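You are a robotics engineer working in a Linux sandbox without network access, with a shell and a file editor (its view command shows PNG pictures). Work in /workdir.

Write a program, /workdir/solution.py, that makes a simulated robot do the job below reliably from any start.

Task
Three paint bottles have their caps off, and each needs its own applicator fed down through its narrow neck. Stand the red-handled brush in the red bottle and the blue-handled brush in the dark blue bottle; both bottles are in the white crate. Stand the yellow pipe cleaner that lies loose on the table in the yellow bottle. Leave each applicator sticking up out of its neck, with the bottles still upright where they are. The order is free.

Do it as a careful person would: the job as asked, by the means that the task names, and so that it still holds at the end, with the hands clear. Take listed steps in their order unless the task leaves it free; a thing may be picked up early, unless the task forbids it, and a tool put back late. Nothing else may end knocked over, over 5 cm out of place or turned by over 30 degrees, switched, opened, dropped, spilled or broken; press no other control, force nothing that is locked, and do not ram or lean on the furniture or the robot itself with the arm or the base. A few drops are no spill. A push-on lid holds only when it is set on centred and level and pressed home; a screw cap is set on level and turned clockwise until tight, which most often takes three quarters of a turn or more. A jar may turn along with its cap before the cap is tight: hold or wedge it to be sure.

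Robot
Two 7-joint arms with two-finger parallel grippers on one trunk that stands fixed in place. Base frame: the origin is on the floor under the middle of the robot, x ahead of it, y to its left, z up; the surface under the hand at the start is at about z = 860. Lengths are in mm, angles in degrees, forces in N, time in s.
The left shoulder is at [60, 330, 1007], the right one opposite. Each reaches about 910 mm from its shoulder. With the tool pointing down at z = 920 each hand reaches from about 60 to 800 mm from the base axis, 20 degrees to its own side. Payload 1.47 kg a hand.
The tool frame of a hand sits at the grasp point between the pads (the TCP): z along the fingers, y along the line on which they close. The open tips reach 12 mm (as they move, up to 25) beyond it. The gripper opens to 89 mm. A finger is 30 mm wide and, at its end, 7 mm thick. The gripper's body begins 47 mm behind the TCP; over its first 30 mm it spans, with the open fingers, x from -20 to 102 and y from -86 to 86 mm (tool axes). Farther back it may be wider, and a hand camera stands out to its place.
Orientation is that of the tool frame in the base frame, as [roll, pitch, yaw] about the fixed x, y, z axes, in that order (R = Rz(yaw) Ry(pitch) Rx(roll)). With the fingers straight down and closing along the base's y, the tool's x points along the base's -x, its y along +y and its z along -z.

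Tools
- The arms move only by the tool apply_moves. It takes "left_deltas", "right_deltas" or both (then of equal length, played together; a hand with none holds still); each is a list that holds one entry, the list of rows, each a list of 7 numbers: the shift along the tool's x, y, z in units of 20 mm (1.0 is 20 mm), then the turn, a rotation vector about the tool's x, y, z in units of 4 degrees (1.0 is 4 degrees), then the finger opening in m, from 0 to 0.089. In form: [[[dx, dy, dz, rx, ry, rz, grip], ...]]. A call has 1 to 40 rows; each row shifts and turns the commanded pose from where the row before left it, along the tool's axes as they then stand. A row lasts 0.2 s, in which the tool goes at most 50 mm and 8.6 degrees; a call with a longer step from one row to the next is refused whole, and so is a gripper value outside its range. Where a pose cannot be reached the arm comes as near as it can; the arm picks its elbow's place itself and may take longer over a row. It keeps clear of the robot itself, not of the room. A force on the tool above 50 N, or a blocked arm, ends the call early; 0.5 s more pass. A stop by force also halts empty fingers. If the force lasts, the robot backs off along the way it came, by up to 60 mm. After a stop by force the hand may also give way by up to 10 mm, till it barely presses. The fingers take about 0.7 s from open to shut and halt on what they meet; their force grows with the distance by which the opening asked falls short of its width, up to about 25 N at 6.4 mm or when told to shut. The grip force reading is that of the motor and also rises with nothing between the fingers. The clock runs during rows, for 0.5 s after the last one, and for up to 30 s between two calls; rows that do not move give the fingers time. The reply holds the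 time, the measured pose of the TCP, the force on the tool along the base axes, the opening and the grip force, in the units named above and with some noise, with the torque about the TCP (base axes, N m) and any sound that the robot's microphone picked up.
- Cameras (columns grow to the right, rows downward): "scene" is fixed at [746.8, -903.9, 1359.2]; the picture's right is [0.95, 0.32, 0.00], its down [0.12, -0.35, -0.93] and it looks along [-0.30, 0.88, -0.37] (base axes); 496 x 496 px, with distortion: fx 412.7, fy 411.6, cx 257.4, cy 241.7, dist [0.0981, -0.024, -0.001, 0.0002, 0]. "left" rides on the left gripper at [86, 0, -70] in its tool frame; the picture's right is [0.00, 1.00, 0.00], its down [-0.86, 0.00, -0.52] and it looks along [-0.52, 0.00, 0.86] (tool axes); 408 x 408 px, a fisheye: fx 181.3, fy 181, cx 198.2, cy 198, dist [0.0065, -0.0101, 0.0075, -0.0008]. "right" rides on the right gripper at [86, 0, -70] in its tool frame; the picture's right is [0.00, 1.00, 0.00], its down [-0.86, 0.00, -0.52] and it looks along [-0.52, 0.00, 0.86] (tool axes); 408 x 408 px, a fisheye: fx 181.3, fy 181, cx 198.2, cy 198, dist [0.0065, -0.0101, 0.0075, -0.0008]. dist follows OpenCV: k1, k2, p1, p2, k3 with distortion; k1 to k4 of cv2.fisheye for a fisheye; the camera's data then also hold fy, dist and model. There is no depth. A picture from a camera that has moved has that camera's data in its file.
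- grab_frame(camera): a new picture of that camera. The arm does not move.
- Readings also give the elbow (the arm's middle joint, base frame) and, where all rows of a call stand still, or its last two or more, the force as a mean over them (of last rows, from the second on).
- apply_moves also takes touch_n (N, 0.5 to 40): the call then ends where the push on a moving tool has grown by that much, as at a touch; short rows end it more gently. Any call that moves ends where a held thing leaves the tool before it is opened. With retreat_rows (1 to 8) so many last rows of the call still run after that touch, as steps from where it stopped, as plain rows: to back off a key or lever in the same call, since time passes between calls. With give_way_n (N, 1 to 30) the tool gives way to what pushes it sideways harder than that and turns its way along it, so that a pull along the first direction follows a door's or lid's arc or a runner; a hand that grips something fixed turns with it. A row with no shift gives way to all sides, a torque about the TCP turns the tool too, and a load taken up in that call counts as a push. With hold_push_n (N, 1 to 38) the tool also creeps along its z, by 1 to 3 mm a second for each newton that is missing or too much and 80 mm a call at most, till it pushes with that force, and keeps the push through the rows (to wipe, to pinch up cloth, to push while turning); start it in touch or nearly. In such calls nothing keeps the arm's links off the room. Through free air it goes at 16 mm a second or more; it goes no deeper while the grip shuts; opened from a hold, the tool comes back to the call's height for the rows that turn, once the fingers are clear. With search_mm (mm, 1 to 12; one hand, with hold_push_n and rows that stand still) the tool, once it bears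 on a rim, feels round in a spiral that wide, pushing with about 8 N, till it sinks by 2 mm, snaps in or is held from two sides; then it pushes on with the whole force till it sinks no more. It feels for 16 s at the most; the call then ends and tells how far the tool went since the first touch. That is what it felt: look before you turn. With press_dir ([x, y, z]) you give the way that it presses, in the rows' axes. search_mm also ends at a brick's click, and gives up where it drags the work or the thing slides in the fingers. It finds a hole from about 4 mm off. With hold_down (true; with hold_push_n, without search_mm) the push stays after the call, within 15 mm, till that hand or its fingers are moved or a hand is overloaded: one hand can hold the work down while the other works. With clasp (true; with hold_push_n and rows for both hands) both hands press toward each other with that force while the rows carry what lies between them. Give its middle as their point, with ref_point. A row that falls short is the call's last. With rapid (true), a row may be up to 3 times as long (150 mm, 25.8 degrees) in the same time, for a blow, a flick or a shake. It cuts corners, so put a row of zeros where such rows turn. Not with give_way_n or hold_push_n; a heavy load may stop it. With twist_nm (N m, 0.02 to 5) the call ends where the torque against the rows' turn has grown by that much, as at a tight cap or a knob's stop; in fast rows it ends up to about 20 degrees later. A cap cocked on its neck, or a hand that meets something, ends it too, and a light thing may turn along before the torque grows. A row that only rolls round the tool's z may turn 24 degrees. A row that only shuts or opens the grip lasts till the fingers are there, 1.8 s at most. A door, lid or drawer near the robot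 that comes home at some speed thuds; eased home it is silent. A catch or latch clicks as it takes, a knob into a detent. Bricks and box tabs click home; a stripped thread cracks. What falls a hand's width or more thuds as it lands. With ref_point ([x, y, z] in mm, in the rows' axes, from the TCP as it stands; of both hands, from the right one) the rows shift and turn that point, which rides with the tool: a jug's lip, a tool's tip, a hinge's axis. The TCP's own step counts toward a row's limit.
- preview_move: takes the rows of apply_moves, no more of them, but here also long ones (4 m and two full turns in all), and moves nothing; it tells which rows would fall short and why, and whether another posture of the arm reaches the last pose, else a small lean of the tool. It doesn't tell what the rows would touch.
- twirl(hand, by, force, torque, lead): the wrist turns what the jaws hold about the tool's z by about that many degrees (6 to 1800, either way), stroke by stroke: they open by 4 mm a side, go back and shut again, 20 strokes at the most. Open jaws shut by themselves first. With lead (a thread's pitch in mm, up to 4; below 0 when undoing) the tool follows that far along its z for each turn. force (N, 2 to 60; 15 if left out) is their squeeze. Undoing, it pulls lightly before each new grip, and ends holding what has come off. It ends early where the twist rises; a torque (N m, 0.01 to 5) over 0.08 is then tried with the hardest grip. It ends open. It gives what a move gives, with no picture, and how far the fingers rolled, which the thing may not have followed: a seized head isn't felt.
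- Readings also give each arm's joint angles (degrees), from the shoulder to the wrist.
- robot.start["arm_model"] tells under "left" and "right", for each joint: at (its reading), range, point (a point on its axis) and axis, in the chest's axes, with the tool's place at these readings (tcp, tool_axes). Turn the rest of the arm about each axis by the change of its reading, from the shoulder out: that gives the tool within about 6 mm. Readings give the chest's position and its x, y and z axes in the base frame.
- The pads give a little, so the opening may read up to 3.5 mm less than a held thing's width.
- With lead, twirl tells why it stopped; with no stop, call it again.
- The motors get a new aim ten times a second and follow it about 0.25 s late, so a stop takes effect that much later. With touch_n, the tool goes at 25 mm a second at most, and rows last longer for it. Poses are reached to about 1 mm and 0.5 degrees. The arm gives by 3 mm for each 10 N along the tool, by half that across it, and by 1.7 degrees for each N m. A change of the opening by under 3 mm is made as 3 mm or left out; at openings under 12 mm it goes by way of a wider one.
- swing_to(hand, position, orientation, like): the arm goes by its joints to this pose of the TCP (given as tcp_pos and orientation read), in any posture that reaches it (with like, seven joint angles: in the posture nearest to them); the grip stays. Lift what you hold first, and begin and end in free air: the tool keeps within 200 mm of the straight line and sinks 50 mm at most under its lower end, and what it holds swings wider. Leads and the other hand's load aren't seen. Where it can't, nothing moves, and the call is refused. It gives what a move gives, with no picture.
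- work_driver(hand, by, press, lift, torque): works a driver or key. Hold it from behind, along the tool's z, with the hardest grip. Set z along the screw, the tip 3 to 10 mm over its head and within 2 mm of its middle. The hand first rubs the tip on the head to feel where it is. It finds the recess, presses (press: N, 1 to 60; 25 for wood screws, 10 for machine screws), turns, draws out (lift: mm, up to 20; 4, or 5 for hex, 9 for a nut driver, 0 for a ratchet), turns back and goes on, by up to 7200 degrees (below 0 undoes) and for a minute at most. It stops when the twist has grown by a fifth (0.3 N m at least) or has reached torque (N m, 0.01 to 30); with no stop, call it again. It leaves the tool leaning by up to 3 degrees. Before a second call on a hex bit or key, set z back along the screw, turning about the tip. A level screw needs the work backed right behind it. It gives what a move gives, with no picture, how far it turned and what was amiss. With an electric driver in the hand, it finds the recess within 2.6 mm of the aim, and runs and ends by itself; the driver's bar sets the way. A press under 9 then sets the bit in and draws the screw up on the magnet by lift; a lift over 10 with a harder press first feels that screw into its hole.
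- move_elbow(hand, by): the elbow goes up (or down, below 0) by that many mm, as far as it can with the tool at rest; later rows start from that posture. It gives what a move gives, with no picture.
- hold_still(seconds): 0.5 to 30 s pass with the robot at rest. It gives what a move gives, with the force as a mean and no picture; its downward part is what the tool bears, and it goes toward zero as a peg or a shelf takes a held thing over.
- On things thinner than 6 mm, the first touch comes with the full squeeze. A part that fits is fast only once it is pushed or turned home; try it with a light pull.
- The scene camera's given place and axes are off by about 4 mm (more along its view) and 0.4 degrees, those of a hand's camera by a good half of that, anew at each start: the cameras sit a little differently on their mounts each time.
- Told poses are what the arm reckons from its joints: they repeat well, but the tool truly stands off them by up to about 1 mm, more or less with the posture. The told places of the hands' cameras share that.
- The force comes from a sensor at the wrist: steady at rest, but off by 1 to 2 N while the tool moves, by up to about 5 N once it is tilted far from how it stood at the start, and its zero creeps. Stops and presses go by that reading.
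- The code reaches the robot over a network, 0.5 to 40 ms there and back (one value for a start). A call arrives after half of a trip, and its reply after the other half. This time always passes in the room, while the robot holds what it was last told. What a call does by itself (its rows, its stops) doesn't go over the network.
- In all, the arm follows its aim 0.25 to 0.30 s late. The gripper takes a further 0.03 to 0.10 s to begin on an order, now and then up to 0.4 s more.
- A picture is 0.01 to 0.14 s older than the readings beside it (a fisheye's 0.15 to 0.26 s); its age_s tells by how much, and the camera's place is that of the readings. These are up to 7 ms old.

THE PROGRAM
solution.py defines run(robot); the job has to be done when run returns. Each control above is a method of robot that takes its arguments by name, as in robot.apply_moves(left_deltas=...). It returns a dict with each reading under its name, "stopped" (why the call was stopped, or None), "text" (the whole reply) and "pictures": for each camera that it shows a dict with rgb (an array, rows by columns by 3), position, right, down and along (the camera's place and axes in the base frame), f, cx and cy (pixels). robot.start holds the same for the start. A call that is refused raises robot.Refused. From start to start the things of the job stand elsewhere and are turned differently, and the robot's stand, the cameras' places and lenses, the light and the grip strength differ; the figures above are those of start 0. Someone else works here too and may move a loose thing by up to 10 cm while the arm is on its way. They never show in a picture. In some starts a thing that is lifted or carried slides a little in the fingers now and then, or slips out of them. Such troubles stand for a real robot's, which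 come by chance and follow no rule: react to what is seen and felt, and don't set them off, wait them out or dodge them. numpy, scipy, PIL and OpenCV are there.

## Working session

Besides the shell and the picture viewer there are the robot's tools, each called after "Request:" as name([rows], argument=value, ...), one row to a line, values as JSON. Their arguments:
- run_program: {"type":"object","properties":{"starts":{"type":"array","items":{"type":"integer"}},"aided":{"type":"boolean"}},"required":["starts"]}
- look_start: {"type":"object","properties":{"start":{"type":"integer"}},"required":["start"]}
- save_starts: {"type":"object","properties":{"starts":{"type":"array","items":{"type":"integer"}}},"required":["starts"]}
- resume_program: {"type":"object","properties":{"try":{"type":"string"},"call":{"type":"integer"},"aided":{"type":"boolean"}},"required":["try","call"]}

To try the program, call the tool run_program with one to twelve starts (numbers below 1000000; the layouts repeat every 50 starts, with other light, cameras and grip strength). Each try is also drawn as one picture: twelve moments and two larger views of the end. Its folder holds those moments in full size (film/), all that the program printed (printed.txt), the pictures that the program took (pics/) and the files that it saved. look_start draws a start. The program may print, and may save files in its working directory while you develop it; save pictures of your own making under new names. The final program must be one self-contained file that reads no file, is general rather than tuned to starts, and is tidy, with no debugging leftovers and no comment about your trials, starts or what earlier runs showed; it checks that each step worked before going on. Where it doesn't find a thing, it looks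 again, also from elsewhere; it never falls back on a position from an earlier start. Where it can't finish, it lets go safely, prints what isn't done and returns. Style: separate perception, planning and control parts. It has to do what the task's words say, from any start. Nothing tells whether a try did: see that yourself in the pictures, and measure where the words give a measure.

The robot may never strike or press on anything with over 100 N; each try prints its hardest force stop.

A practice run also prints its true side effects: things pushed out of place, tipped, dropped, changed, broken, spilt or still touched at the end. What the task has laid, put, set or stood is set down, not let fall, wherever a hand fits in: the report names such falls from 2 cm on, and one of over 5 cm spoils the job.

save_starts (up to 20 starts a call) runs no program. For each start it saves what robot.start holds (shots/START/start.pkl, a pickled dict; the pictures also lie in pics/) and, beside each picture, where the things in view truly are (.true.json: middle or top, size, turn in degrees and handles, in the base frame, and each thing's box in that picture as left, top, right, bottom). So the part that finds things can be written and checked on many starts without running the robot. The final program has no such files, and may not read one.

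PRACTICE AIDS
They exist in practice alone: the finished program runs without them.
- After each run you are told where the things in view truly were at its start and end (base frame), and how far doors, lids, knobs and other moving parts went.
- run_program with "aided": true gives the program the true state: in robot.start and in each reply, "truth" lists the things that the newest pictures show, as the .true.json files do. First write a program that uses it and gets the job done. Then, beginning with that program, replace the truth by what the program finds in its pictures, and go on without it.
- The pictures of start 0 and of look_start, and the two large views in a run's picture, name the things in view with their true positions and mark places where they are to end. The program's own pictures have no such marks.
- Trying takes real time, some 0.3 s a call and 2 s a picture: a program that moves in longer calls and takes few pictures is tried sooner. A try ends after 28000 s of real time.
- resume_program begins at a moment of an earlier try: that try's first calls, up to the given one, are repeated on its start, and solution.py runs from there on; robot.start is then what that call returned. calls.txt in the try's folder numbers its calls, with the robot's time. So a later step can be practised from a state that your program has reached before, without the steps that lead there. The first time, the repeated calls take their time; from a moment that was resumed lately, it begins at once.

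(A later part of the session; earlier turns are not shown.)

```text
truly, at the end (base frame, mm): art brush middle [799.0, 37.0, 983.0], turned -10.0 degrees; paint red top [800.0, 37.0, 871.0], turned 180.0 degrees; art brush middle [847.0, 75.0, 983.0], turned -1.0 degrees; paint blue top [848.0, 74.0, 871.0], turned 180.0 degrees; pipe cleaner middle [429.0, -119.0, 991.0], turned -60.0 degrees; paint yellow top [419.0, -123.0, 864.0], turned -64.0 degrees; right snap tab of the clear bead box middle [492.0, -503.0, 890.0], turned to -0.0 degrees (shut 0.0, open 60.0); left snap tab of the clear bead box middle [488.0, -363.0, 890.0], turned to -0.0 degrees (shut 0.0, open 60.0); clear bead box lid middle [545.0, -431.0, 892.0], turned to -0.0 degrees (shut 0.0, open 100.0); wooden plaque middle [510.0, 510.0, 864.0], turned 180.0 degrees; wooden bead middle [548.0, -497.0, 869.0], turned 180.0 degrees; clear bead box middle [544.0, -431.0, 875.0], turned -179.0 degrees; mixing pot middle [500.0, 295.0, 890.0], turned 180.0 degrees; wooden bead middle [555.0, -409.0, 869.0], turned 180.0 degrees; wooden stirrer middle [550.0, 440.0, 861.0], turned 176.0 degrees; wooden bead middle [570.0, -443.0, 869.0], turned 180.0 degrees
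truly, parts that move: left snap tab of the clear bead box turns from 0 (shut) to 60 (open) degrees: -0 at the start, -0 to -0 on the way, -0 at the end; right snap tab of the clear bead box turns from 0 (shut) to 60 (open) degrees: -0 at the start, -0 to -0 on the way, -0 at the end; craft glue pump slides from 0 (shut) to 13 (open) mm: -0 at the start, -0 to -0 on the way, -0 at the end; clear bead box lid turns from 0 (shut) to 100 (open) degrees: -0 at the start, -0 to -0 on the way, -0 at the end
swing persist/<lambda>/stand/feed/aim/park/travel/reach/swing r [329.5, -470.5, 1200.1] q [-27, -40, -1, 116, 1, 88, -8] F [0.2, -0.1, -0.2] w 36.1 
  #191 304s apply persist/<lambda>/stand/feed/aim/open r [330.1, -469.8, 1200.1] q [-27, -40, -1, 116, 1, 88, -8] F [0.2, 0.0, 0.0] w 88.9 
  #192 305s swing persist/<lambda>/stand/feed/aim/travel/reach/swing l [396.0, -96.1, 1192.0] q [51, -21, 0, 131, 0, 9, 0] F [0.2, -0.4, -1.1] w 2.9 
  #193 309s swing persist/<lambda>/stand/feed/aim/watch_feed/travel/reach/swing r [360.3, -237.8, 1117.1] q [-22, -51, -1, 152, 61, 82, -98] F [-0.2, -0.3, -0.3] w 88.9 
  #194 pic right persist/<lambda>/stand/feed/aim/measure_load/look
  #195 310s apply persist/<lambda>/stand/feed/aim/measure_load/line l [411.9, -115.9, 1192.1] q [50, -16, 1, 127, 0, 8, 0] F [-0.1, -0.2, -0.5] w 2.9 
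  #196 pic right persist/<lambda>/stand/feed/aim/measure_load/look
  #197 312s apply persist/<lambda>/stand/feed/aim/line l [413.8, -116.8, 1194.6] q [50, -15, 0, 125, 0, 11, 0] F [0.0, -0.1, -0.9] w 2.9 
  #198 313s apply persist/<lambda>/stand/feed/enter/line l [413.4, -117.4, 1164.2] q [50, -14, 1, 129, 0, 6, 0] F [-0.4, -0.2, -0.9] w 2.9 
  #199 318s apply persist/<lambda>/stand/feed/enter/feel l [413.1, -117.3, 1115.4] q [50, -11, 1, 135, 1, -2, 0] F [-0.2, -0.5, -1.0] w 2.9 
  #200 pic right persist/<lambda>/stand/feed/enter/look
  #201 324s apply persist/<lambda>/stand/feed/lower/feel l [413.0, -117.0, 1034.7] q [52, -3, 0, 142, 0, -17, 0] F [0.0, -0.3, -0.8] w 2.9 
  #202 325s apply persist/<lambda>/stand/feed/open l [413.0, -117.0, 1034.8] q [52, -3, 0, 142, 0, -17, 0] F [0.0, -0.2, -0.9] w 55.2 
  #203 327s apply persist/<lambda>/stand/feed/line l [364.4, -55.3, 1081.6] q [51, -25, 0, 153, 1, -6, 0] F [-0.2, -0.5, -0.7] w 55.2 
  #204 pic right persist/<lambda>/stand/feed/look
  #205 330s swing persist/rest/park/travel/reach/swing r [330.2, -470.7, 1200.3] q [-28, -40, 0, 116, 1, 88, -8] F [0.0, -0.2, -0.1] w 88.9 
  #206 332s swing persist/rest/park/travel/reach/swing/swing l [496.5, 239.0, 1132.8] q [11, -32, 0, 135, 2, 40, -5] F [0.0, -0.4, -0.6] w 55.2 
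  #207 334s swing persist/rest/park/travel/reach/swing/swing l [330.7, 469.9, 1200.0] q [-27, -40, 0, 116, 1, 88, -8] F [-0.4, -0.4, -0.7] w 55.2 
Done: all three applicators stand in their bottles.





























































#41 Setback: the blue brush slipped out of the right hand.
#207 Done: all three applicators stand in their bottles.
cpu 44.5

start 26: the program ran to its end; ended at 709 s after 442 calls; force stops 0; side effects: none; picture: runs/016_start26/film.png
truly, at the start (base frame, mm): art brush middle [416.0, -10.0, 865.0], turned -167.0 degrees; paint red top [800.0, -13.0, 871.0], turned 180.0 degrees; art brush middle [252.0, -43.0, 865.0], turned 74.0 degrees; paint blue top [848.0, 24.0, 871.0], turned 180.0 degrees; pipe cleaner middle [226.0, -272.0, 855.0], turned 90.0 degrees; paint yellow top [277.0, -214.0, 864.0], turned 22.0 degrees; paint bottle middle [277.0, -214.0, 933.0], turned 22.0 degrees; scribbled scrap middle [474.0, 109.0, 860.0], turned -152.0 degrees; paint bowl middle [543.0, -253.0, 918.0], turned 180.0 degrees; paint bowl middle [543.0, -253.0, 910.0], turned 180.0 degrees; paint bowl middle [543.0, -253.0, 903.0], turned 180.0 degrees; mixing pot middle [500.0, 245.0, 890.0], turned 180.0 degrees; paint bowl middle [543.0, -253.0, 895.0], turned 180.0 degrees; left snap tab of the clear bead box middle [488.0, -413.0, 890.0], turned to -0.0 degrees (shut 0.0, open 60.0); paint bowl middle [543.0, -253.0, 888.0], turned 180.0 degrees; paint pot middle [605.0, 212.0, 890.0], turned 180.0 degrees
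truly, at the end (base frame, mm): art brush middle [799.0, -13.0, 983.0], turned -24.0 degrees; paint red top [799.0, -13.0, 871.0], turned 180.0 degrees; art brush middle [846.0, 25.0, 983.0], turned 5.0 degrees; paint blue top [848.0, 24.0, 871.0], turned 180.0 degrees; pipe cleaner middle [372.0, -5.0, 867.0], turned -43.0 degrees; paint yellow top [277.0, -214.0, 864.0], turned 22.0 degrees; left snap tab of the clear bead box middle [488.0, -413.0, 890.0], turned to -0.0 degrees (shut 0.0, open 60.0); right snap tab of the clear bead box middle [492.0, -553.0, 890.0], turned to -0.0 degrees (shut 0.0, open 60.0); rubber stamp middle [490.0, 580.0, 899.0], turned -102.0 degrees; clear bead box lid middle [545.0, -481.0, 892.0], turned to -0.0 degrees (shut 0.0, open 100.0); paint bottle middle [277.0, -214.0, 933.0], turned 22.0 degrees; wooden plaque middle [510.0, 460.0, 864.0], turned 180.0 degrees; clear bead box middle [544.0, -481.0, 875.0], turned -179.0 degrees; wooden bead middle [555.0, -459.0, 869.0], turned 180.0 degrees; wooden bead middle [548.0, -547.0, 869.0], turned 180.0 degrees; wooden bead middle [570.0, -493.0, 869.0], turned 180.0 degrees
truly, parts that move: left snap tab of the clear bead box turns from 0 (shut) to 60 (open) degrees: -0 at the start, -0 to -0 on the way, -0 at the end; right snap tab of the clear bead box turns from 0 (shut) to 60 (open) degrees: -0 at the start, -0 to -0 on the way, -0 at the end; craft glue pump slides from 0 (shut) to 13 (open) mm: -0 at the start, -0 to -0 on the way, -0 at the end; clear bead box lid turns from 0 (shut) to 100 (open) degrees: -0 at the start, -0 to -0 on the way, -0 at the end
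ing moved
Setback: the right arm would not swing: it found no way there; nothing moved.
  #433 686s swing persist/let_go/lay_down/park/travel/reach/swing r [330.3, -470.2, 1200.0] q [-28, -39, 0, 116, 1, 88, -8] F [0.3, 0.3, -1.1] w 88.5 
  #434 689s swing persist/let_go/lay_down/travel/reach/swing l [263.5, -181.5, 1251.7] q [66, -20, 1, 121, 1, 18, -1] F [0.5, -0.5, 0.2] w 2.5 
  #435 691s swing persist/let_go/lay_down/travel/reach/swing l [289.7, -153.0, 1158.2] q [69, -7, -1, 102, -12, 60, -35] F [-0.2, -0.4, 0.4] w 2.5 
  #436 692s swing persist/let_go/lay_down/travel/reach/swing l [336.5, -42.7, 1148.9] q [69, 5, 0, 83, -27, 101, -69] F [-0.3, -0.1, 0.1] w 2.5 
  #437 693s swing persist/let_go/lay_down/travel/reach/swing l [336.8, -42.3, 1088.7] q [68, 3, 0, 95, -27, 92, -65] F [-0.2, -0.3, -0.2] w 2.5 
  #438 702s apply persist/let_go/lay_down/feel l [336.6, -43.6, 899.9] q [65, 11, 0, 116, -30, 66, -53] F [-0.4, -0.1, -0.1] w 2.5 
  #439 704s apply persist/let_go/lay_down/feel l [337.0, -43.0, 889.9] q [65, 12, 0, 117, -31, 66, -52] F [-0.6, -0.4, -0.1] w 2.5 
  #440 705s apply persist/let_go/lay_down/open l [337.0, -43.1, 889.9] q [65, 12, 0, 117, -31, 66, -52] F [-0.6, -0.6, 0.2] w 30.0 
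  #441 707s apply persist/let_go/lay_down/line l [335.9, -43.7, 1085.1] q [64, 4, 3, 95, -27, 92, -65] F [0.0, -0.4, -0.4] w 30.0 
  #442 709s swing persist/rest/park/travel/reach/swing l [329.6, 470.6, 1200.1] q [-27, -39, -1, 116, 1, 88, -8] F [-0.4, -0.4, -0.1] w 30.0 
Not done: the pipe cleaner does not stand in the yellow bottle.





























































#90 Setback: the red brush slipped out of the right hand.
#132 Setback: the red brush sits too far along in the right hand to be handed over.
#326 Setback: the right arm would not swing: it found no way there; nothing moved.
#334 Setback: the right arm would not swing: it found no way there; nothing moved.
#342 Setback: the right arm would not swing: it found no way there; nothing moved.
#350 Setback: the right arm would not swing: it found no way there; nothing moved.
#408 Setback: the right arm would not swing: it found no way there; nothing moved.
#416 Setback: the right arm would not swing: it found no way there; nothing moved.
#424 Setback: the right arm would not swing: it found no way there; nothing moved.
#432 Setback: the right arm would not swing: it found no way there; nothing moved.
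#442 Not done: the pipe cleaner does not stand in the yellow bottle.
cpu 113.0

start 27: the program ran to its end; ended at 316 s after 195 calls; force stops 0; side effects: none; picture: runs/016_start27/film.png
truly, at the start (base frame, mm): art brush middle [234.0, -40.0, 865.0], turned -88.0 degrees; paint red top [800.0, 87.0, 871.0], turned 180.0 degrees; art brush middle [369.0, 132.0, 865.0], turned -7.0 degrees; paint blue top [848.0, 124.0, 871.0], turned 180.0 degrees; pipe cleaner middle [226.0, -172.0, 855.0], turned 90.0 degrees; paint yellow top [348.0, -83.0, 864.0], turned 0.0 degrees; paint bottle middle [348.0, -83.0, 933.0], turned 0.0 degrees; scribbled scrap middle [474.0, 209.0, 860.0], turned -152.0 degrees; paint bowl middle [543.0, -153.0, 918.0], turned 180.0 degrees; paint bowl middle [543.0, -153.0, 910.0], turned 180.0 degrees; paint bowl middle [543.0, -153.0, 903.0], turned 180.0 degrees; paint bowl middle [543.0, -153.0, 895.0], turned 180.0 degrees; paint bowl middle [543.0, -153.0, 888.0], turned 180.0 degrees; left snap tab of the clear bead box middle [488.0, -313.0, 890.0], turned to -0.0 degrees (shut 0.0, open 60.0); mixing pot middle [500.0, 345.0, 890.0], turned 180.0 degrees; foil dish middle [624.0, 137.0, 872.0], turned 180.0 degrees
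truly, at the end (base frame, mm): art brush middle [798.0, 86.0, 983.0], turned -8.0 degrees; paint red top [800.0, 87.0, 871.0], turned 180.0 degrees; art brush middle [847.0, 124.0, 983.0], turned -3.0 degrees; paint blue top [848.0, 124.0, 871.0], turned 180.0 degrees; pipe cleaner middle [353.0, -74.0, 991.0], turned -19.0 degrees; paint yellow top [348.0, -83.0, 864.0], turned 0.0 degrees; right snap tab of the clear bead box middle [492.0, -453.0, 890.0], turned to -0.0 degrees (shut 0.0, open 60.0); mixing pot middle [500.0, 345.0, 890.0], turned 180.0 degrees; left snap tab of the clear bead box middle [488.0, -313.0, 890.0], turned to -0.0 degrees (shut 0.0, open 60.0); clear bead box lid middle [545.0, -381.0, 892.0], turned to -0.0 degrees (shut 0.0, open 100.0); wooden plaque middle [510.0, 560.0, 864.0], turned 180.0 degrees; wooden bead middle [548.0, -447.0, 869.0], turned 180.0 degrees; left snap tab of the frosted bead box middle [510.0, -643.0, 890.0], turned to -0.0 degrees (shut 0.0, open 60.0); wooden stirrer middle [550.0, 490.0, 861.0], turned 176.0 degrees; clear bead box middle [544.0, -381.0, 875.0], turned -179.0 degrees; wooden bead middle [572.0, -481.0, 869.0], turned 180.0 degrees
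truly, parts that move: left snap tab of the clear bead box turns from 0 (shut) to 60 (open) degrees: -0 at the start, -0 to -0 on the way, -0 at the end; right snap tab of the clear bead box turns from 0 (shut) to 60 (open) degrees: -0 at the start, -0 to -0 on the way, -0 at the end; clear bead box lid turns from 0 (shut) to 100 (open) degrees: -0 at the start, -0 to -0 on the way, -0 at the end; left snap tab of the frosted bead box turns from 0 (shut) to 60 (open) degrees: -0 at the start, -0 to -0 on the way, -0 at the end; craft glue pump slides from 0 (shut) to 13 (open) mm: -0 at the start, -0 to -0 on the way, -0 at the end
-46.4, 1168.8] q [17, -28, -3, 144, 101, 65, 60] F [-1.1, -0.4, 0.5] w 36.0 
  #178 282s apply persist/<lambda>/stand/hand_over/line r [400.1, -134.3, 1168.1] q [11, -35, -14, 149, 87, 76, 64] F [-0.9, -0.3, 0.6] w 36.0 
  #179 285s swing persist/<lambda>/stand/feed/aim/park/travel/reach/swing r [330.3, -470.1, 1200.0] q [-27, -39, 0, 116, 1, 88, -8] F [0.0, -0.2, 0.3] w 36.0 
  #180 286s apply persist/<lambda>/stand/feed/aim/open r [330.4, -470.3, 1199.5] q [-27, -39, 0, 116, 1, 88, -8] F [-0.3, 0.0, 0.2] w 88.8 
  #181 288s swing persist/<lambda>/stand/feed/aim/travel/reach/swing l [328.1, -55.8, 1191.1] q [54, -36, 0, 143, 0, 13, 0] F [0.2, 0.7, 0.2] w 2.8 
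  #182 293s swing persist/<lambda>/stand/feed/aim/watch_feed/travel/reach/swing r [290.3, -195.0, 1117.8] q [-21, -58, -2, 154, 59, 96, -109] F [-0.6, -0.3, 1.3] w 88.8 
  #183 pic right persist/<lambda>/stand/feed/aim/measure_load/look
  #184 294s apply persist/<lambda>/stand/feed/aim/measure_load/line l [343.8, -77.4, 1191.4] q [54, -30, 0, 139, 0, 11, 0] F [-0.1, 0.7, 0.1] w 2.8 
  #185 pic right persist/<lambda>/stand/feed/aim/measure_load/look
  #186 295s apply persist/<lambda>/stand/feed/aim/line l [343.1, -76.8, 1200.8] q [54, -31, 0, 140, 0, 8, 0] F [-0.1, 0.4, 0.2] w 2.8 
  #187 296s apply persist/<lambda>/stand/feed/enter/line l [343.0, -76.9, 1171.0] q [54, -30, 0, 144, 0, 3, 0] F [0.0, 0.7, 0.3] w 2.8 
  #188 301s apply persist/<lambda>/stand/feed/enter/feel l [343.0, -76.5, 1121.3] q [54, -27, 0, 150, 1, -5, 0] F [0.0, 0.6, 0.2] w 2.8 
  #189 pic right persist/<lambda>/stand/feed/enter/look
  #190 308s apply persist/<lambda>/stand/feed/lower/feel l [343.7, -77.3, 1034.4] q [55, -16, 0, 157, 0, -24, 0] F [0.2, 0.5, 0.1] w 2.8 
  #191 309s apply persist/<lambda>/stand/feed/open l [343.7, -77.3, 1034.2] q [55, -15, 0, 157, 0, -24, 0] F [0.0, 0.5, 0.2] w 54.5 
  #192 311s apply persist/<lambda>/stand/feed/line l [297.8, -11.7, 1076.5] q [55, -43, 0, 168, 0, -7, 0] F [-0.1, 0.7, -0.1] w 54.5 
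  #193 pic right persist/<lambda>/stand/feed/look
  #194 314s swing persist/rest/park/travel/reach/swing r [330.1, -470.4, 1199.5] q [-27, -39, 0, 116, 1, 88, -8] F [-0.2, 0.0, 0.4] w 88.8 
  #195 316s swing persist/rest/park/travel/reach/swing l [329.2, 469.9, 1200.0] q [-27, -40, 0, 117, 1, 88, -8] F [-0.2, 0.4, -0.1] w 54.5 
Done: all three applicators stand in their bottles.





























































#195 Done: all three applicators stand in their bottles.
cpu 45.3

start 28: the program ran to its end; ended at 386 s after 230 calls; force stops 0; side effects: none; picture: runs/016_start28/film.png
truly, at the start (base frame, mm): art brush middle [373.0, -149.0, 865.0], turned -72.0 degrees; paint red top [800.0, 37.0, 871.0], turned 180.0 degrees; art brush middle [431.0, 103.0, 865.0], turned 178.0 degrees; paint blue top [848.0, 74.0, 871.0], turned 180.0 degrees; pipe cleaner middle [226.0, -222.0, 855.0], turned 90.0 degrees; paint yellow top [226.0, -81.0, 864.0], turned 142.0 degrees; paint bowl middle [543.0, -203.0, 918.0], turned 180.0 degrees; paint bowl middle [543.0, -203.0, 910.0], turned 180.0 degrees; paint bowl middle [543.0, -203.0, 903.0], turned 180.0 degrees; paint bowl middle [543.0, -203.0, 895.0], turned 180.0 degrees; paint bowl middle [543.0, -203.0, 888.0], turned 180.0 degrees; left snap tab of the clear bead box middle [488.0, -363.0, 890.0], turned to -0.0 degrees (shut 0.0, open 60.0); paint bottle middle [226.0, -81.0, 933.0], turned 142.0 degrees; craft feather middle [667.0, -210.0, 931.0], turned 147.0 degrees; craft feather middle [675.0, -209.0, 937.0], turned 151.0 degrees; wide glass jar middle [685.0, -193.0, 919.0], turned 180.0 degrees
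truly, at the end (base frame, mm): art brush middle [799.0, 38.0, 983.0], turned -29.0 degrees; paint red top [800.0, 37.0, 871.0], turned 180.0 degrees; art brush middle [847.0, 76.0, 983.0], turned -30.0 degrees; paint blue top [848.0, 74.0, 871.0], turned 180.0 degrees; pipe cleaner middle [237.0, -82.0, 993.0], turned -88.0 degrees; paint yellow top [226.0, -81.0, 864.0], turned 142.0 degrees; right snap tab of the clear bead box middle [492.0, -503.0, 890.0], turned to -0.0 degrees (shut 0.0, open 60.0); left snap tab of the clear bead box middle [488.0, -363.0, 890.0], turned to -0.0 degrees (shut 0.0, open 60.0); clear bead box lid middle [545.0, -431.0, 892.0], turned to -0.0 degrees (shut 0.0, open 100.0); wooden plaque middle [510.0, 510.0, 864.0], turned 180.0 degrees; rubber stamp middle [490.0, 630.0, 899.0], turned -102.0 degrees; wooden bead middle [525.0, -415.0, 869.0], turned 180.0 degrees; wooden bead middle [548.0, -497.0, 869.0], turned 180.0 degrees; clear bead box middle [544.0, -431.0, 875.0], turned -179.0 degrees; mixing pot middle [500.0, 295.0, 890.0], turned 180.0 degrees; wooden bead middle [555.0, -409.0, 869.0], turned 180.0 degrees
truly, parts that move: left snap tab of the clear bead box turns from 0 (shut) to 60 (open) degrees: -0 at the start, -0 to -0 on the way, -0 at the end; right snap tab of the clear bead box turns from 0 (shut) to 60 (open) degrees: -0 at the start, -0 to -0 on the way, -0 at the end; craft glue pump slides from 0 (shut) to 13 (open) mm: -0 at the start, -0 to -0 on the way, -0 at the end; clear bead box lid turns from 0 (shut) to 100 (open) degrees: -0 at the start, -0 to -0 on the way, -0 at the end; left snap tab of the frosted bead box turns from 0 (shut) to 60 (open) degrees: -0 at the start, -0 to -0 on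 the way, -0 at the end
 
  #213 351s apply persist/<lambda>/stand/feed/aim/open r [330.4, -470.1, 1200.1] q [-27, -39, 0, 116, 1, 88, -8] F [0.7, -0.3, -0.5] w 88.9 
  #214 352s swing persist/<lambda>/stand/feed/aim/travel/reach/swing l [213.3, -48.5, 1191.2] q [67, -50, 0, 151, 0, 19, 0] F [-2.0, 2.0, 0.5] w 2.8 
  #215 357s swing persist/<lambda>/stand/feed/aim/watch_feed/travel/reach/swing r [156.6, -273.6, 1156.8] q [58, -53, 10, 127, -20, 125, 58] F [0.5, -0.2, -0.4] w 88.9 
  #216 360s swing persist/<lambda>/stand/feed/aim/watch_feed/travel/reach/swing r [93.6, -134.8, 1125.1] q [141, -42, 9, 149, -51, 123, 127] F [0.9, -0.3, -0.4] w 88.9 
  #217 pic right persist/<lambda>/stand/feed/aim/measure_load/look
  #218 361s apply persist/<lambda>/stand/feed/aim/measure_load/line l [224.1, -73.3, 1192.0] q [67, -44, 0, 147, 1, 16, 0] F [-2.5, 2.3, 0.3] w 2.8 
  #219 pic right persist/<lambda>/stand/feed/aim/measure_load/look
  #220 362s apply persist/<lambda>/stand/feed/aim/line l [224.5, -74.4, 1198.2] q [67, -43, 0, 145, 0, 19, 0] F [-2.2, 2.1, 0.3] w 2.8 
  #221 363s apply persist/<lambda>/stand/feed/enter/line l [224.8, -73.8, 1168.9] q [67, -43, 0, 150, 1, 14, 0] F [-2.2, 2.1, 0.4] w 2.8 
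  #222 368s apply persist/<lambda>/stand/feed/enter/feel l [224.7, -74.0, 1119.6] q [67, -41, 0, 157, 1, 5, 0] F [-2.1, 1.9, 0.5] w 2.8 
  #223 pic right persist/<lambda>/stand/feed/enter/look
  #224 374s apply persist/<lambda>/stand/feed/lower/feel l [224.3, -73.2, 1035.3] q [68, -32, 0, 167, 1, -13, 0] F [-2.2, 1.7, 0.2] w 2.8 
  #225 376s apply persist/<lambda>/stand/feed/open l [224.3, -73.2, 1035.2] q [68, -32, 0, 167, 1, -13, 0] F [-2.2, 1.8, 0.3] w 54.9 
  #226 378s apply persist/<lambda>/stand/feed/line l [194.8, -1.0, 1081.3] q [67, -64, 0, 173, 1, 12, 0] F [-2.4, 1.9, 0.2] w 54.9 
  #227 pic right persist/<lambda>/stand/feed/look
  #228 380s swing persist/rest/park/travel/reach/swing r [159.1, -271.9, 1157.3] q [58, -53, 10, 127, -20, 124, 58] F [1.3, -0.7, -0.6] w 88.9 
  #229 383s swing persist/rest/park/travel/reach/swing r [330.1, -470.3, 1199.7] q [-27, -40, -1, 116, 1, 88, -8] F [0.6, -0.1, -0.1] w 88.9 
  #230 386s swing persist/rest/park/travel/reach/swing l [329.8, 470.1, 1200.0] q [-27, -40, -1, 116, 1, 88, -8] F [0.1, -0.4, 0.8] w 54.9 
Done: all three applicators stand in their bottles.





























































#43 Setback: the blue brush slipped out of the right hand.
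#230 Done: all three applicators stand in their bottles.
cpu 55.5

start 29: the program ran to its end; ended at 279 s after 167 calls; force stops 0; side effects: none; picture: runs/016_start29/film.png
truly, at the start (base frame, mm): art brush middle [303.0, 56.0, 865.0], turned -5.0 degrees; paint red top [800.0, 37.0, 871.0], turned 180.0 degrees; art brush middle [278.0, -84.0, 865.0], turned -160.0 degrees; paint blue top [848.0, 74.0, 871.0], turned 180.0 degrees; pipe cleaner middle [226.0, -222.0, 855.0], turned 90.0 degrees; paint yellow top [422.0, -189.0, 864.0], turned -124.0 degrees; paint bottle middle [422.0, -189.0, 933.0], turned -124.0 degrees; scribbled scrap middle [474.0, 159.0, 860.0], turned -152.0 degrees; paint bowl middle [543.0, -203.0, 918.0], turned 180.0 degrees; paint bowl middle [543.0, -203.0, 910.0], turned 180.0 degrees; paint bowl middle [543.0, -203.0, 903.0], turned 180.0 degrees; paint bowl middle [543.0, -203.0, 895.0], turned 180.0 degrees; mixing pot middle [500.0, 295.0, 890.0], turned 180.0 degrees; paint bowl middle [543.0, -203.0, 888.0], turned 180.0 degrees; foil dish middle [624.0, 87.0, 872.0], turned 180.0 degrees; left snap tab of the clear bead box middle [488.0, -363.0, 890.0], turned to -0.0 degrees (shut 0.0, open 60.0)
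truly, at the end (base frame, mm): art brush middle [798.0, 35.0, 983.0], turned -2.0 degrees; paint red top [800.0, 37.0, 871.0], turned 180.0 degrees; art brush middle [847.0, 73.0, 983.0], turned 0.0 degrees; paint blue top [848.0, 74.0, 871.0], turned 180.0 degrees; pipe cleaner middle [426.0, -180.0, 992.0], turned -9.0 degrees; paint yellow top [422.0, -189.0, 864.0], turned -124.0 degrees; right snap tab of the clear bead box middle [492.0, -503.0, 890.0], turned to -0.0 degrees (shut 0.0, open 60.0); left snap tab of the clear bead box middle [488.0, -363.0, 890.0], turned to -0.0 degrees (shut 0.0, open 60.0); clear bead box lid middle [545.0, -431.0, 892.0], turned to -0.0 degrees (shut 0.0, open 100.0); wooden plaque middle [510.0, 510.0, 864.0], turned 180.0 degrees; wooden bead middle [548.0, -497.0, 869.0], turned 180.0 degrees; clear bead box middle [544.0, -431.0, 875.0], turned -179.0 degrees; mixing pot middle [500.0, 295.0, 890.0], turned 180.0 degrees; paint bottle middle [422.0, -189.0, 933.0], turned -124.0 degrees; wooden stirrer middle [550.0, 440.0, 861.0], turned 176.0 degrees; wooden bead middle [523.0, -325.0, 869.0], turned 180.0 degrees
truly, parts that move: left snap tab of the clear bead box turns from 0 (shut) to 60 (open) degrees: -0 at the start, -0 to -0 on the way, -0 at the end; right snap tab of the clear bead box turns from 0 (shut) to 60 (open) degrees: -0 at the start, -0 to -0 on the way, -0 at the end; craft glue pump slides from 0 (shut) to 13 (open) mm: -0 at the start, -0 to -0 on the way, -0 at the end; clear bead box lid turns from 0 (shut) to 100 (open) degrees: -0 at the start, -0 to -0 on the way, -0 at the end; left snap tab of the frosted bead box turns from 0 (shut) to 60 (open) degrees: -0 at the start, -0 to -0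 on the way, -0 at the end
69.6] q [11, -35, -14, 149, 87, 75, 64] F [-0.2, 0.2, 0.5] w 36.1 
  #150 246s swing persist/<lambda>/stand/feed/aim/park/travel/reach/swing r [329.8, -470.1, 1200.1] q [-27, -40, 0, 116, 1, 88, -8] F [0.4, 0.1, 0.0] w 36.1 
  #151 248s apply persist/<lambda>/stand/feed/aim/open r [329.8, -470.2, 1200.1] q [-27, -40, 0, 116, 1, 88, -8] F [0.2, 0.2, 0.1] w 88.4 
  #152 249s swing persist/<lambda>/stand/feed/aim/travel/reach/swing l [401.6, -161.9, 1193.2] q [53, -10, 1, 121, 1, 8, -1] F [0.0, 0.7, 0.2] w 2.9 
  #153 254s swing persist/<lambda>/stand/feed/aim/watch_feed/travel/reach/swing r [324.7, -264.3, 1119.2] q [-38, -56, 0, 153, 59, 97, -114] F [-0.5, 0.3, -0.1] w 88.4 
  #154 pic right persist/<lambda>/stand/feed/aim/measure_load/look
  #155 255s apply persist/<lambda>/stand/feed/aim/measure_load/line l [416.7, -183.3, 1193.1] q [53, -5, 1, 116, 1, 8, -1] F [-0.2, 1.2, 0.4] w 2.9 
  #156 pic right persist/<lambda>/stand/feed/aim/measure_load/look
  #157 256s apply persist/<lambda>/stand/feed/aim/line l [416.7, -184.1, 1198.7] q [53, -5, 2, 116, 1, 8, -1] F [0.2, 1.0, 0.2] w 2.9 
  #158 258s apply persist/<lambda>/stand/feed/enter/line l [417.1, -184.6, 1168.5] q [53, -4, 2, 119, 1, 3, -1] F [0.1, 1.0, 0.2] w 2.9 
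  #159 262s apply persist/<lambda>/stand/feed/enter/feel l [417.3, -185.0, 1117.7] q [53, -1, 2, 125, 3, -4, -2] F [0.0, 0.8, 0.0] w 2.9 
  #160 pic right persist/<lambda>/stand/feed/enter/look
  #161 269s apply persist/<lambda>/stand/feed/lower/feel l [417.0, -184.7, 1032.8] q [49, 7, 6, 131, 2, -18, -2] F [0.2, 0.7, -0.2] w 2.4 
  #162 270s apply persist/<lambda>/stand/feed/open l [417.3, -185.1, 1032.8] q [49, 7, 6, 130, 2, -18, -2] F [0.1, 1.0, 0.1] w 55.7 
  #163 272s apply persist/<lambda>/stand/feed/line l [373.2, -120.6, 1076.0] q [52, -11, 0, 144, -10, -12, 9] F [0.0, 0.8, -0.2] w 55.7 
  #164 pic right persist/<lambda>/stand/feed/look
  #165 275s swing persist/rest/park/travel/reach/swing r [330.5, -470.1, 1200.2] q [-28, -39, 0, 116, 1, 88, -8] F [0.1, 0.3, 0.0] w 88.4 
  #166 278s swing persist/rest/park/travel/reach/swing/swing l [533.3, 238.1, 1135.1] q [11, -25, 0, 130, -4, 37, 0] F [0.0, 0.7, -0.1] w 55.7 
  #167 279s swing persist/rest/park/travel/reach/swing/swing l [329.4, 469.5, 1199.8] q [-27, -40, -1, 117, 1, 88, -8] F [-0.1, 0.8, -0.3] w 55.7 
Done: all three applicators stand in their bottles.





























































#167 Done: all three applicators stand in their bottles.
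cpu 32.7

start 36: the program ran to its end; ended at 393 s after 239 calls; force stops 0; side effects: none; picture: runs/016_start36/film.png
truly, at the start (base frame, mm): art brush middle [452.0, -157.0, 865.0], turned -104.0 degrees; paint red top [800.0, 37.0, 871.0], turned 180.0 degrees; art brush middle [245.0, -12.0, 865.0], turned 97.0 degrees; paint blue top [848.0, 74.0, 871.0], turned 180.0 degrees; pipe cleaner middle [226.0, -222.0, 855.0], turned 90.0 degrees; paint yellow top [376.0, -154.0, 864.0], turned -94.0 degrees; paint bottle middle [376.0, -154.0, 933.0], turned -94.0 degrees; paint bowl middle [543.0, -203.0, 918.0], turned 180.0 degrees; paint bowl middle [543.0, -203.0, 910.0], turned 180.0 degrees; paint bowl middle [543.0, -203.0, 903.0], turned 180.0 degrees; left snap tab of the clear bead box middle [488.0, -363.0, 890.0], turned to -0.0 degrees (shut 0.0, open 60.0); paint bowl middle [543.0, -203.0, 895.0], turned 180.0 degrees; paint bowl middle [543.0, -203.0, 888.0], turned 180.0 degrees; clear bead box lid middle [545.0, -431.0, 892.0], turned to -0.0 degrees (shut 0.0, open 100.0); craft feather middle [667.0, -210.0, 931.0], turned 147.0 degrees; craft feather middle [675.0, -209.0, 937.0], turned 151.0 degrees
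truly, at the end (base frame, mm): art brush middle [799.0, 37.0, 983.0], turned -25.0 degrees; paint red top [800.0, 37.0, 871.0], turned 180.0 degrees; art brush middle [847.0, 75.0, 983.0], turned 6.0 degrees; paint blue top [848.0, 74.0, 871.0], turned 180.0 degrees; pipe cleaner middle [382.0, -146.0, 990.0], turned -10.0 degrees; paint yellow top [376.0, -154.0, 864.0], turned -94.0 degrees; right snap tab of the clear bead box middle [492.0, -503.0, 890.0], turned to -0.0 degrees (shut 0.0, open 60.0); left snap tab of the clear bead box middle [488.0, -363.0, 890.0], turned to -0.0 degrees (shut 0.0, open 60.0); clear bead box lid middle [545.0, -431.0, 892.0], turned to -0.0 degrees (shut 0.0, open 100.0); wooden plaque middle [510.0, 510.0, 864.0], turned 180.0 degrees; wooden bead middle [548.0, -497.0, 869.0], turned 180.0 degrees; clear bead box middle [544.0, -431.0, 875.0], turned -179.0 degrees; mixing pot middle [500.0, 295.0, 890.0], turned 180.0 degrees; wooden bead middle [555.0, -409.0, 869.0], turned 180.0 degrees; wooden stirrer middle [550.0, 440.0, 861.0], turned 176.0 degrees; wooden bead middle [570.0, -443.0, 869.0], turned 180.0 degrees
truly, parts that move: left snap tab of the clear bead box turns from 0 (shut) to 60 (open) degrees: -0 at the start, -0 to -0 on the way, -0 at the end; clear bead box lid turns from 0 (shut) to 100 (open) degrees: -0 at the start, -0 to -0 on the way, -0 at the end; right snap tab of the clear bead box turns from 0 (shut) to 60 (open) degrees: -0 at the start, -0 to -0 on the way, -0 at the end; craft glue pump slides from 0 (shut) to 13 (open) mm: -0 at the start, -0 to -0 on the way, -0 at the end
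5, -14, 149, 87, 75, 64] F [3.3, 0.4, 0.6] w 36.0 
  #222 359s swing persist/<lambda>/stand/feed/aim/park/travel/reach/swing r [329.8, -469.9, 1200.3] q [-27, -40, 0, 116, 1, 88, -8] F [0.6, -0.8, 0.3] w 36.0 
  #223 360s apply persist/<lambda>/stand/feed/aim/open r [329.9, -469.8, 1200.1] q [-27, -40, 0, 116, 1, 88, -8] F [0.5, -0.6, 0.4] w 88.8 
  #224 362s swing persist/<lambda>/stand/feed/aim/travel/reach/swing l [359.1, -126.7, 1192.5] q [56, -20, 0, 131, 1, 8, 0] F [-0.1, -0.4, 0.0] w 2.8 
  #225 367s swing persist/<lambda>/stand/feed/aim/watch_feed/travel/reach/swing r [283.8, -221.5, 1121.7] q [-31, -58, -2, 153, 57, 103, -122] F [2.4, 0.3, 0.0] w 88.8 
  #226 pic right persist/<lambda>/stand/feed/aim/measure_load/look
  #227 369s apply persist/<lambda>/stand/feed/aim/measure_load/line l [372.8, -148.4, 1192.1] q [56, -15, 0, 127, 1, 8, 0] F [-0.3, 0.0, 0.1] w 2.8 
  #228 pic right persist/<lambda>/stand/feed/aim/measure_load/look
  #229 370s apply persist/<lambda>/stand/feed/aim/line l [373.6, -150.1, 1198.9] q [56, -15, 0, 125, 1, 9, 0] F [-0.4, -0.5, 0.2] w 2.8 
  #230 372s apply persist/<lambda>/stand/feed/enter/line l [372.6, -150.2, 1168.2] q [56, -14, 0, 129, 1, 4, -1] F [-0.3, -0.4, 0.3] w 2.8 
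  #231 376s apply persist/<lambda>/stand/feed/enter/feel l [372.9, -150.1, 1117.5] q [57, -11, 0, 135, 1, -4, -1] F [-0.3, -0.4, 0.3] w 2.8 
  #232 pic right persist/<lambda>/stand/feed/enter/look
  #233 383s apply persist/<lambda>/stand/feed/lower/feel l [373.8, -150.7, 1033.0] q [59, -2, -2, 141, 0, -20, 0] F [-0.3, -0.3, 0.2] w 2.8 
  #234 384s apply persist/<lambda>/stand/feed/open l [373.6, -150.7, 1032.9] q [59, -2, -2, 141, 0, -20, 0] F [-0.2, -0.3, 0.2] w 54.4 
  #235 386s apply persist/<lambda>/stand/feed/line l [332.0, -85.7, 1076.5] q [57, -22, 0, 153, 1, -10, -1] F [-0.2, -0.2, 0.0] w 54.4 
  #236 pic right persist/<lambda>/stand/feed/look
  #237 389s swing persist/rest/park/travel/reach/swing r [330.3, -470.1, 1200.5] q [-27, -39, 0, 116, 1, 88, -8] F [0.3, -0.4, 0.2] w 88.8 
  #238 391s swing persist/rest/park/travel/reach/swing/swing l [498.9, 217.7, 1129.6] q [14, -31, 0, 135, 2, 38, -5] F [-0.3, -0.1, -0.1] w 54.4 
  #239 393s swing persist/rest/park/travel/reach/swing/swing l [330.4, 470.1, 1199.9] q [-27, -40, 0, 116, 1, 88, -8] F [0.0, 0.0, -0.2] w 54.4 
Done: all three applicators stand in their bottles.





























































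#239 Done: all three applicators stand in their bottles.
cpu 52.4
```

```bash
cd /workdir; wc -l src/*.py; cat build.sh; cat dev/hook.py; ls runs | tail -30
```

```text
  200 src/a_geometry.py
  377 src/b_perception.py
  415 src/c_planning.py
  119 src/d_control.py
  393 src/e_job.py
 1504 total
#!/bin/sh
cd /workdir
if [ "$1" = final ]; then cat src/*.py > solution.py; else cat src/*.py dev/hook.py > solution.py; fi

# ---- development recorder
import pickle as _pickle, time as _time, traceback as _tb
_seen = []; _notes = []; _depth = [0]; _rec = [None]
def _freeze(x):
    if isinstance(x, View): return ('@view', [n for n, e in enumerate(_rec[0].log, 1) if e[0] == 'grab_frame' and e[2]['pictures'][e[1]['camera']]['rgb'] is x.rgb][0])
    if isinstance(x, Kind): return ('@kind', x.name)
    if isinstance(x, Stick): return ('@stick', x.kind.name, x.tip, x.axis, x.bend)
    if isinstance(x, Match): return ('@match', x.score, _freeze(x.stick))
    if isinstance(x, (list, tuple)): return [_freeze(y) for y in x]
    return x
def _spy(f):
    def g(*a, **k):
        _depth[0] += 1
        try: r = f(*a, **k)
        finally: _depth[0] -= 1
        if not _depth[0]: _seen.append((f.__name__, len(_rec[0].log), _freeze(a), _freeze(r), [fr.name for fr in _tb.extract_stack()[:-1] if fr.filename.endswith('solution.py')]))
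        return r
    return g
for _n in 'find_lying confirm_lying find_held right_way_round fit_hook find_necks confirm_neck is_in_place is_standing find_clutter'.split():
    if _n in globals(): globals()[_n] = _spy(globals()[_n])
_print = print
def print(*a):
    if a and str(a[0]).startswith(('Setback', 'Not done', 'Done')): _notes.append(f'#{len(_rec[0].log)} {a[0]}')
    _print(*a)
class _Rec:
    def __init__(s, robot):
        s._r = robot; s.start = robot.start; s.Refused = robot.Refused; s.log = []; s.truth = robot.start.get('truth')
    def __getattr__(s, name):
        f = getattr(s._r, name)
        def call(**k):
            who = [fr.name for fr in _tb.extract_stack()[:-1] if fr.filename.endswith('solution.py')]
            try: r = f(**k)
            except s.Refused as e:
                s.log.append((name, k, str(e), who)); print(f'  #{len(s.log)} refused', name, e); raise
            s.log.append((name, k, r, who))
            if 'truth' in r: s.truth = r['truth']
            if name in ('apply_moves', 'swing_to'):
                for h in ('left', 'right'):
                    if k.get('hand') == h or h + '_deltas' in k:
                        extra = [l for l in r['text'].split('\n') if 'sound' in l or 'heard' in l]
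                        print(f"  #{len(s.log)} {r['time']:.0f}s {name[:5]} {'/'.join(w for w in who[2:] if w not in ('follow',))} {h[0]}", r[h + '_tcp_pos'], 'q', [int(x) for x in r[h + '_joint angles']], 'F', r[h + '_ft_force'], 'w', r[h + '_opening'], (r['stopped'] or '')[:90], *extra)
            elif name == 'grab_frame':
                print(f"  #{len(s.log)} pic {k['camera']} {'/'.join(who[2:])}")
            return r
        return call
_run = run
def run(robot):
    rec = _rec[0] = _Rec(robot); t = _time.process_time()
    try: _run(rec)
    finally:
        _pickle.dump((robot.start, rec.log), open('log.pkl', 'wb')); _pickle.dump(_seen, open('seen.pkl', 'wb'))
        _print('\n' * 60); _print('\n'.join(_notes)); _print('cpu', round(_time.process_time() - t, 1))
013_start18
013_start7
013_start8
013_start9
014_start10
014_start16
014_start19
014_start20
014_start21
014_start22
014_start23
014_start24
014_start25
014_start26
014_start27
014_start36
015_start10
015_start16
016_start19
016_start20
016_start21
016_start22
016_start23
016_start24
016_start25
016_start26
016_start27
016_start28
016_start29
016_start36
```

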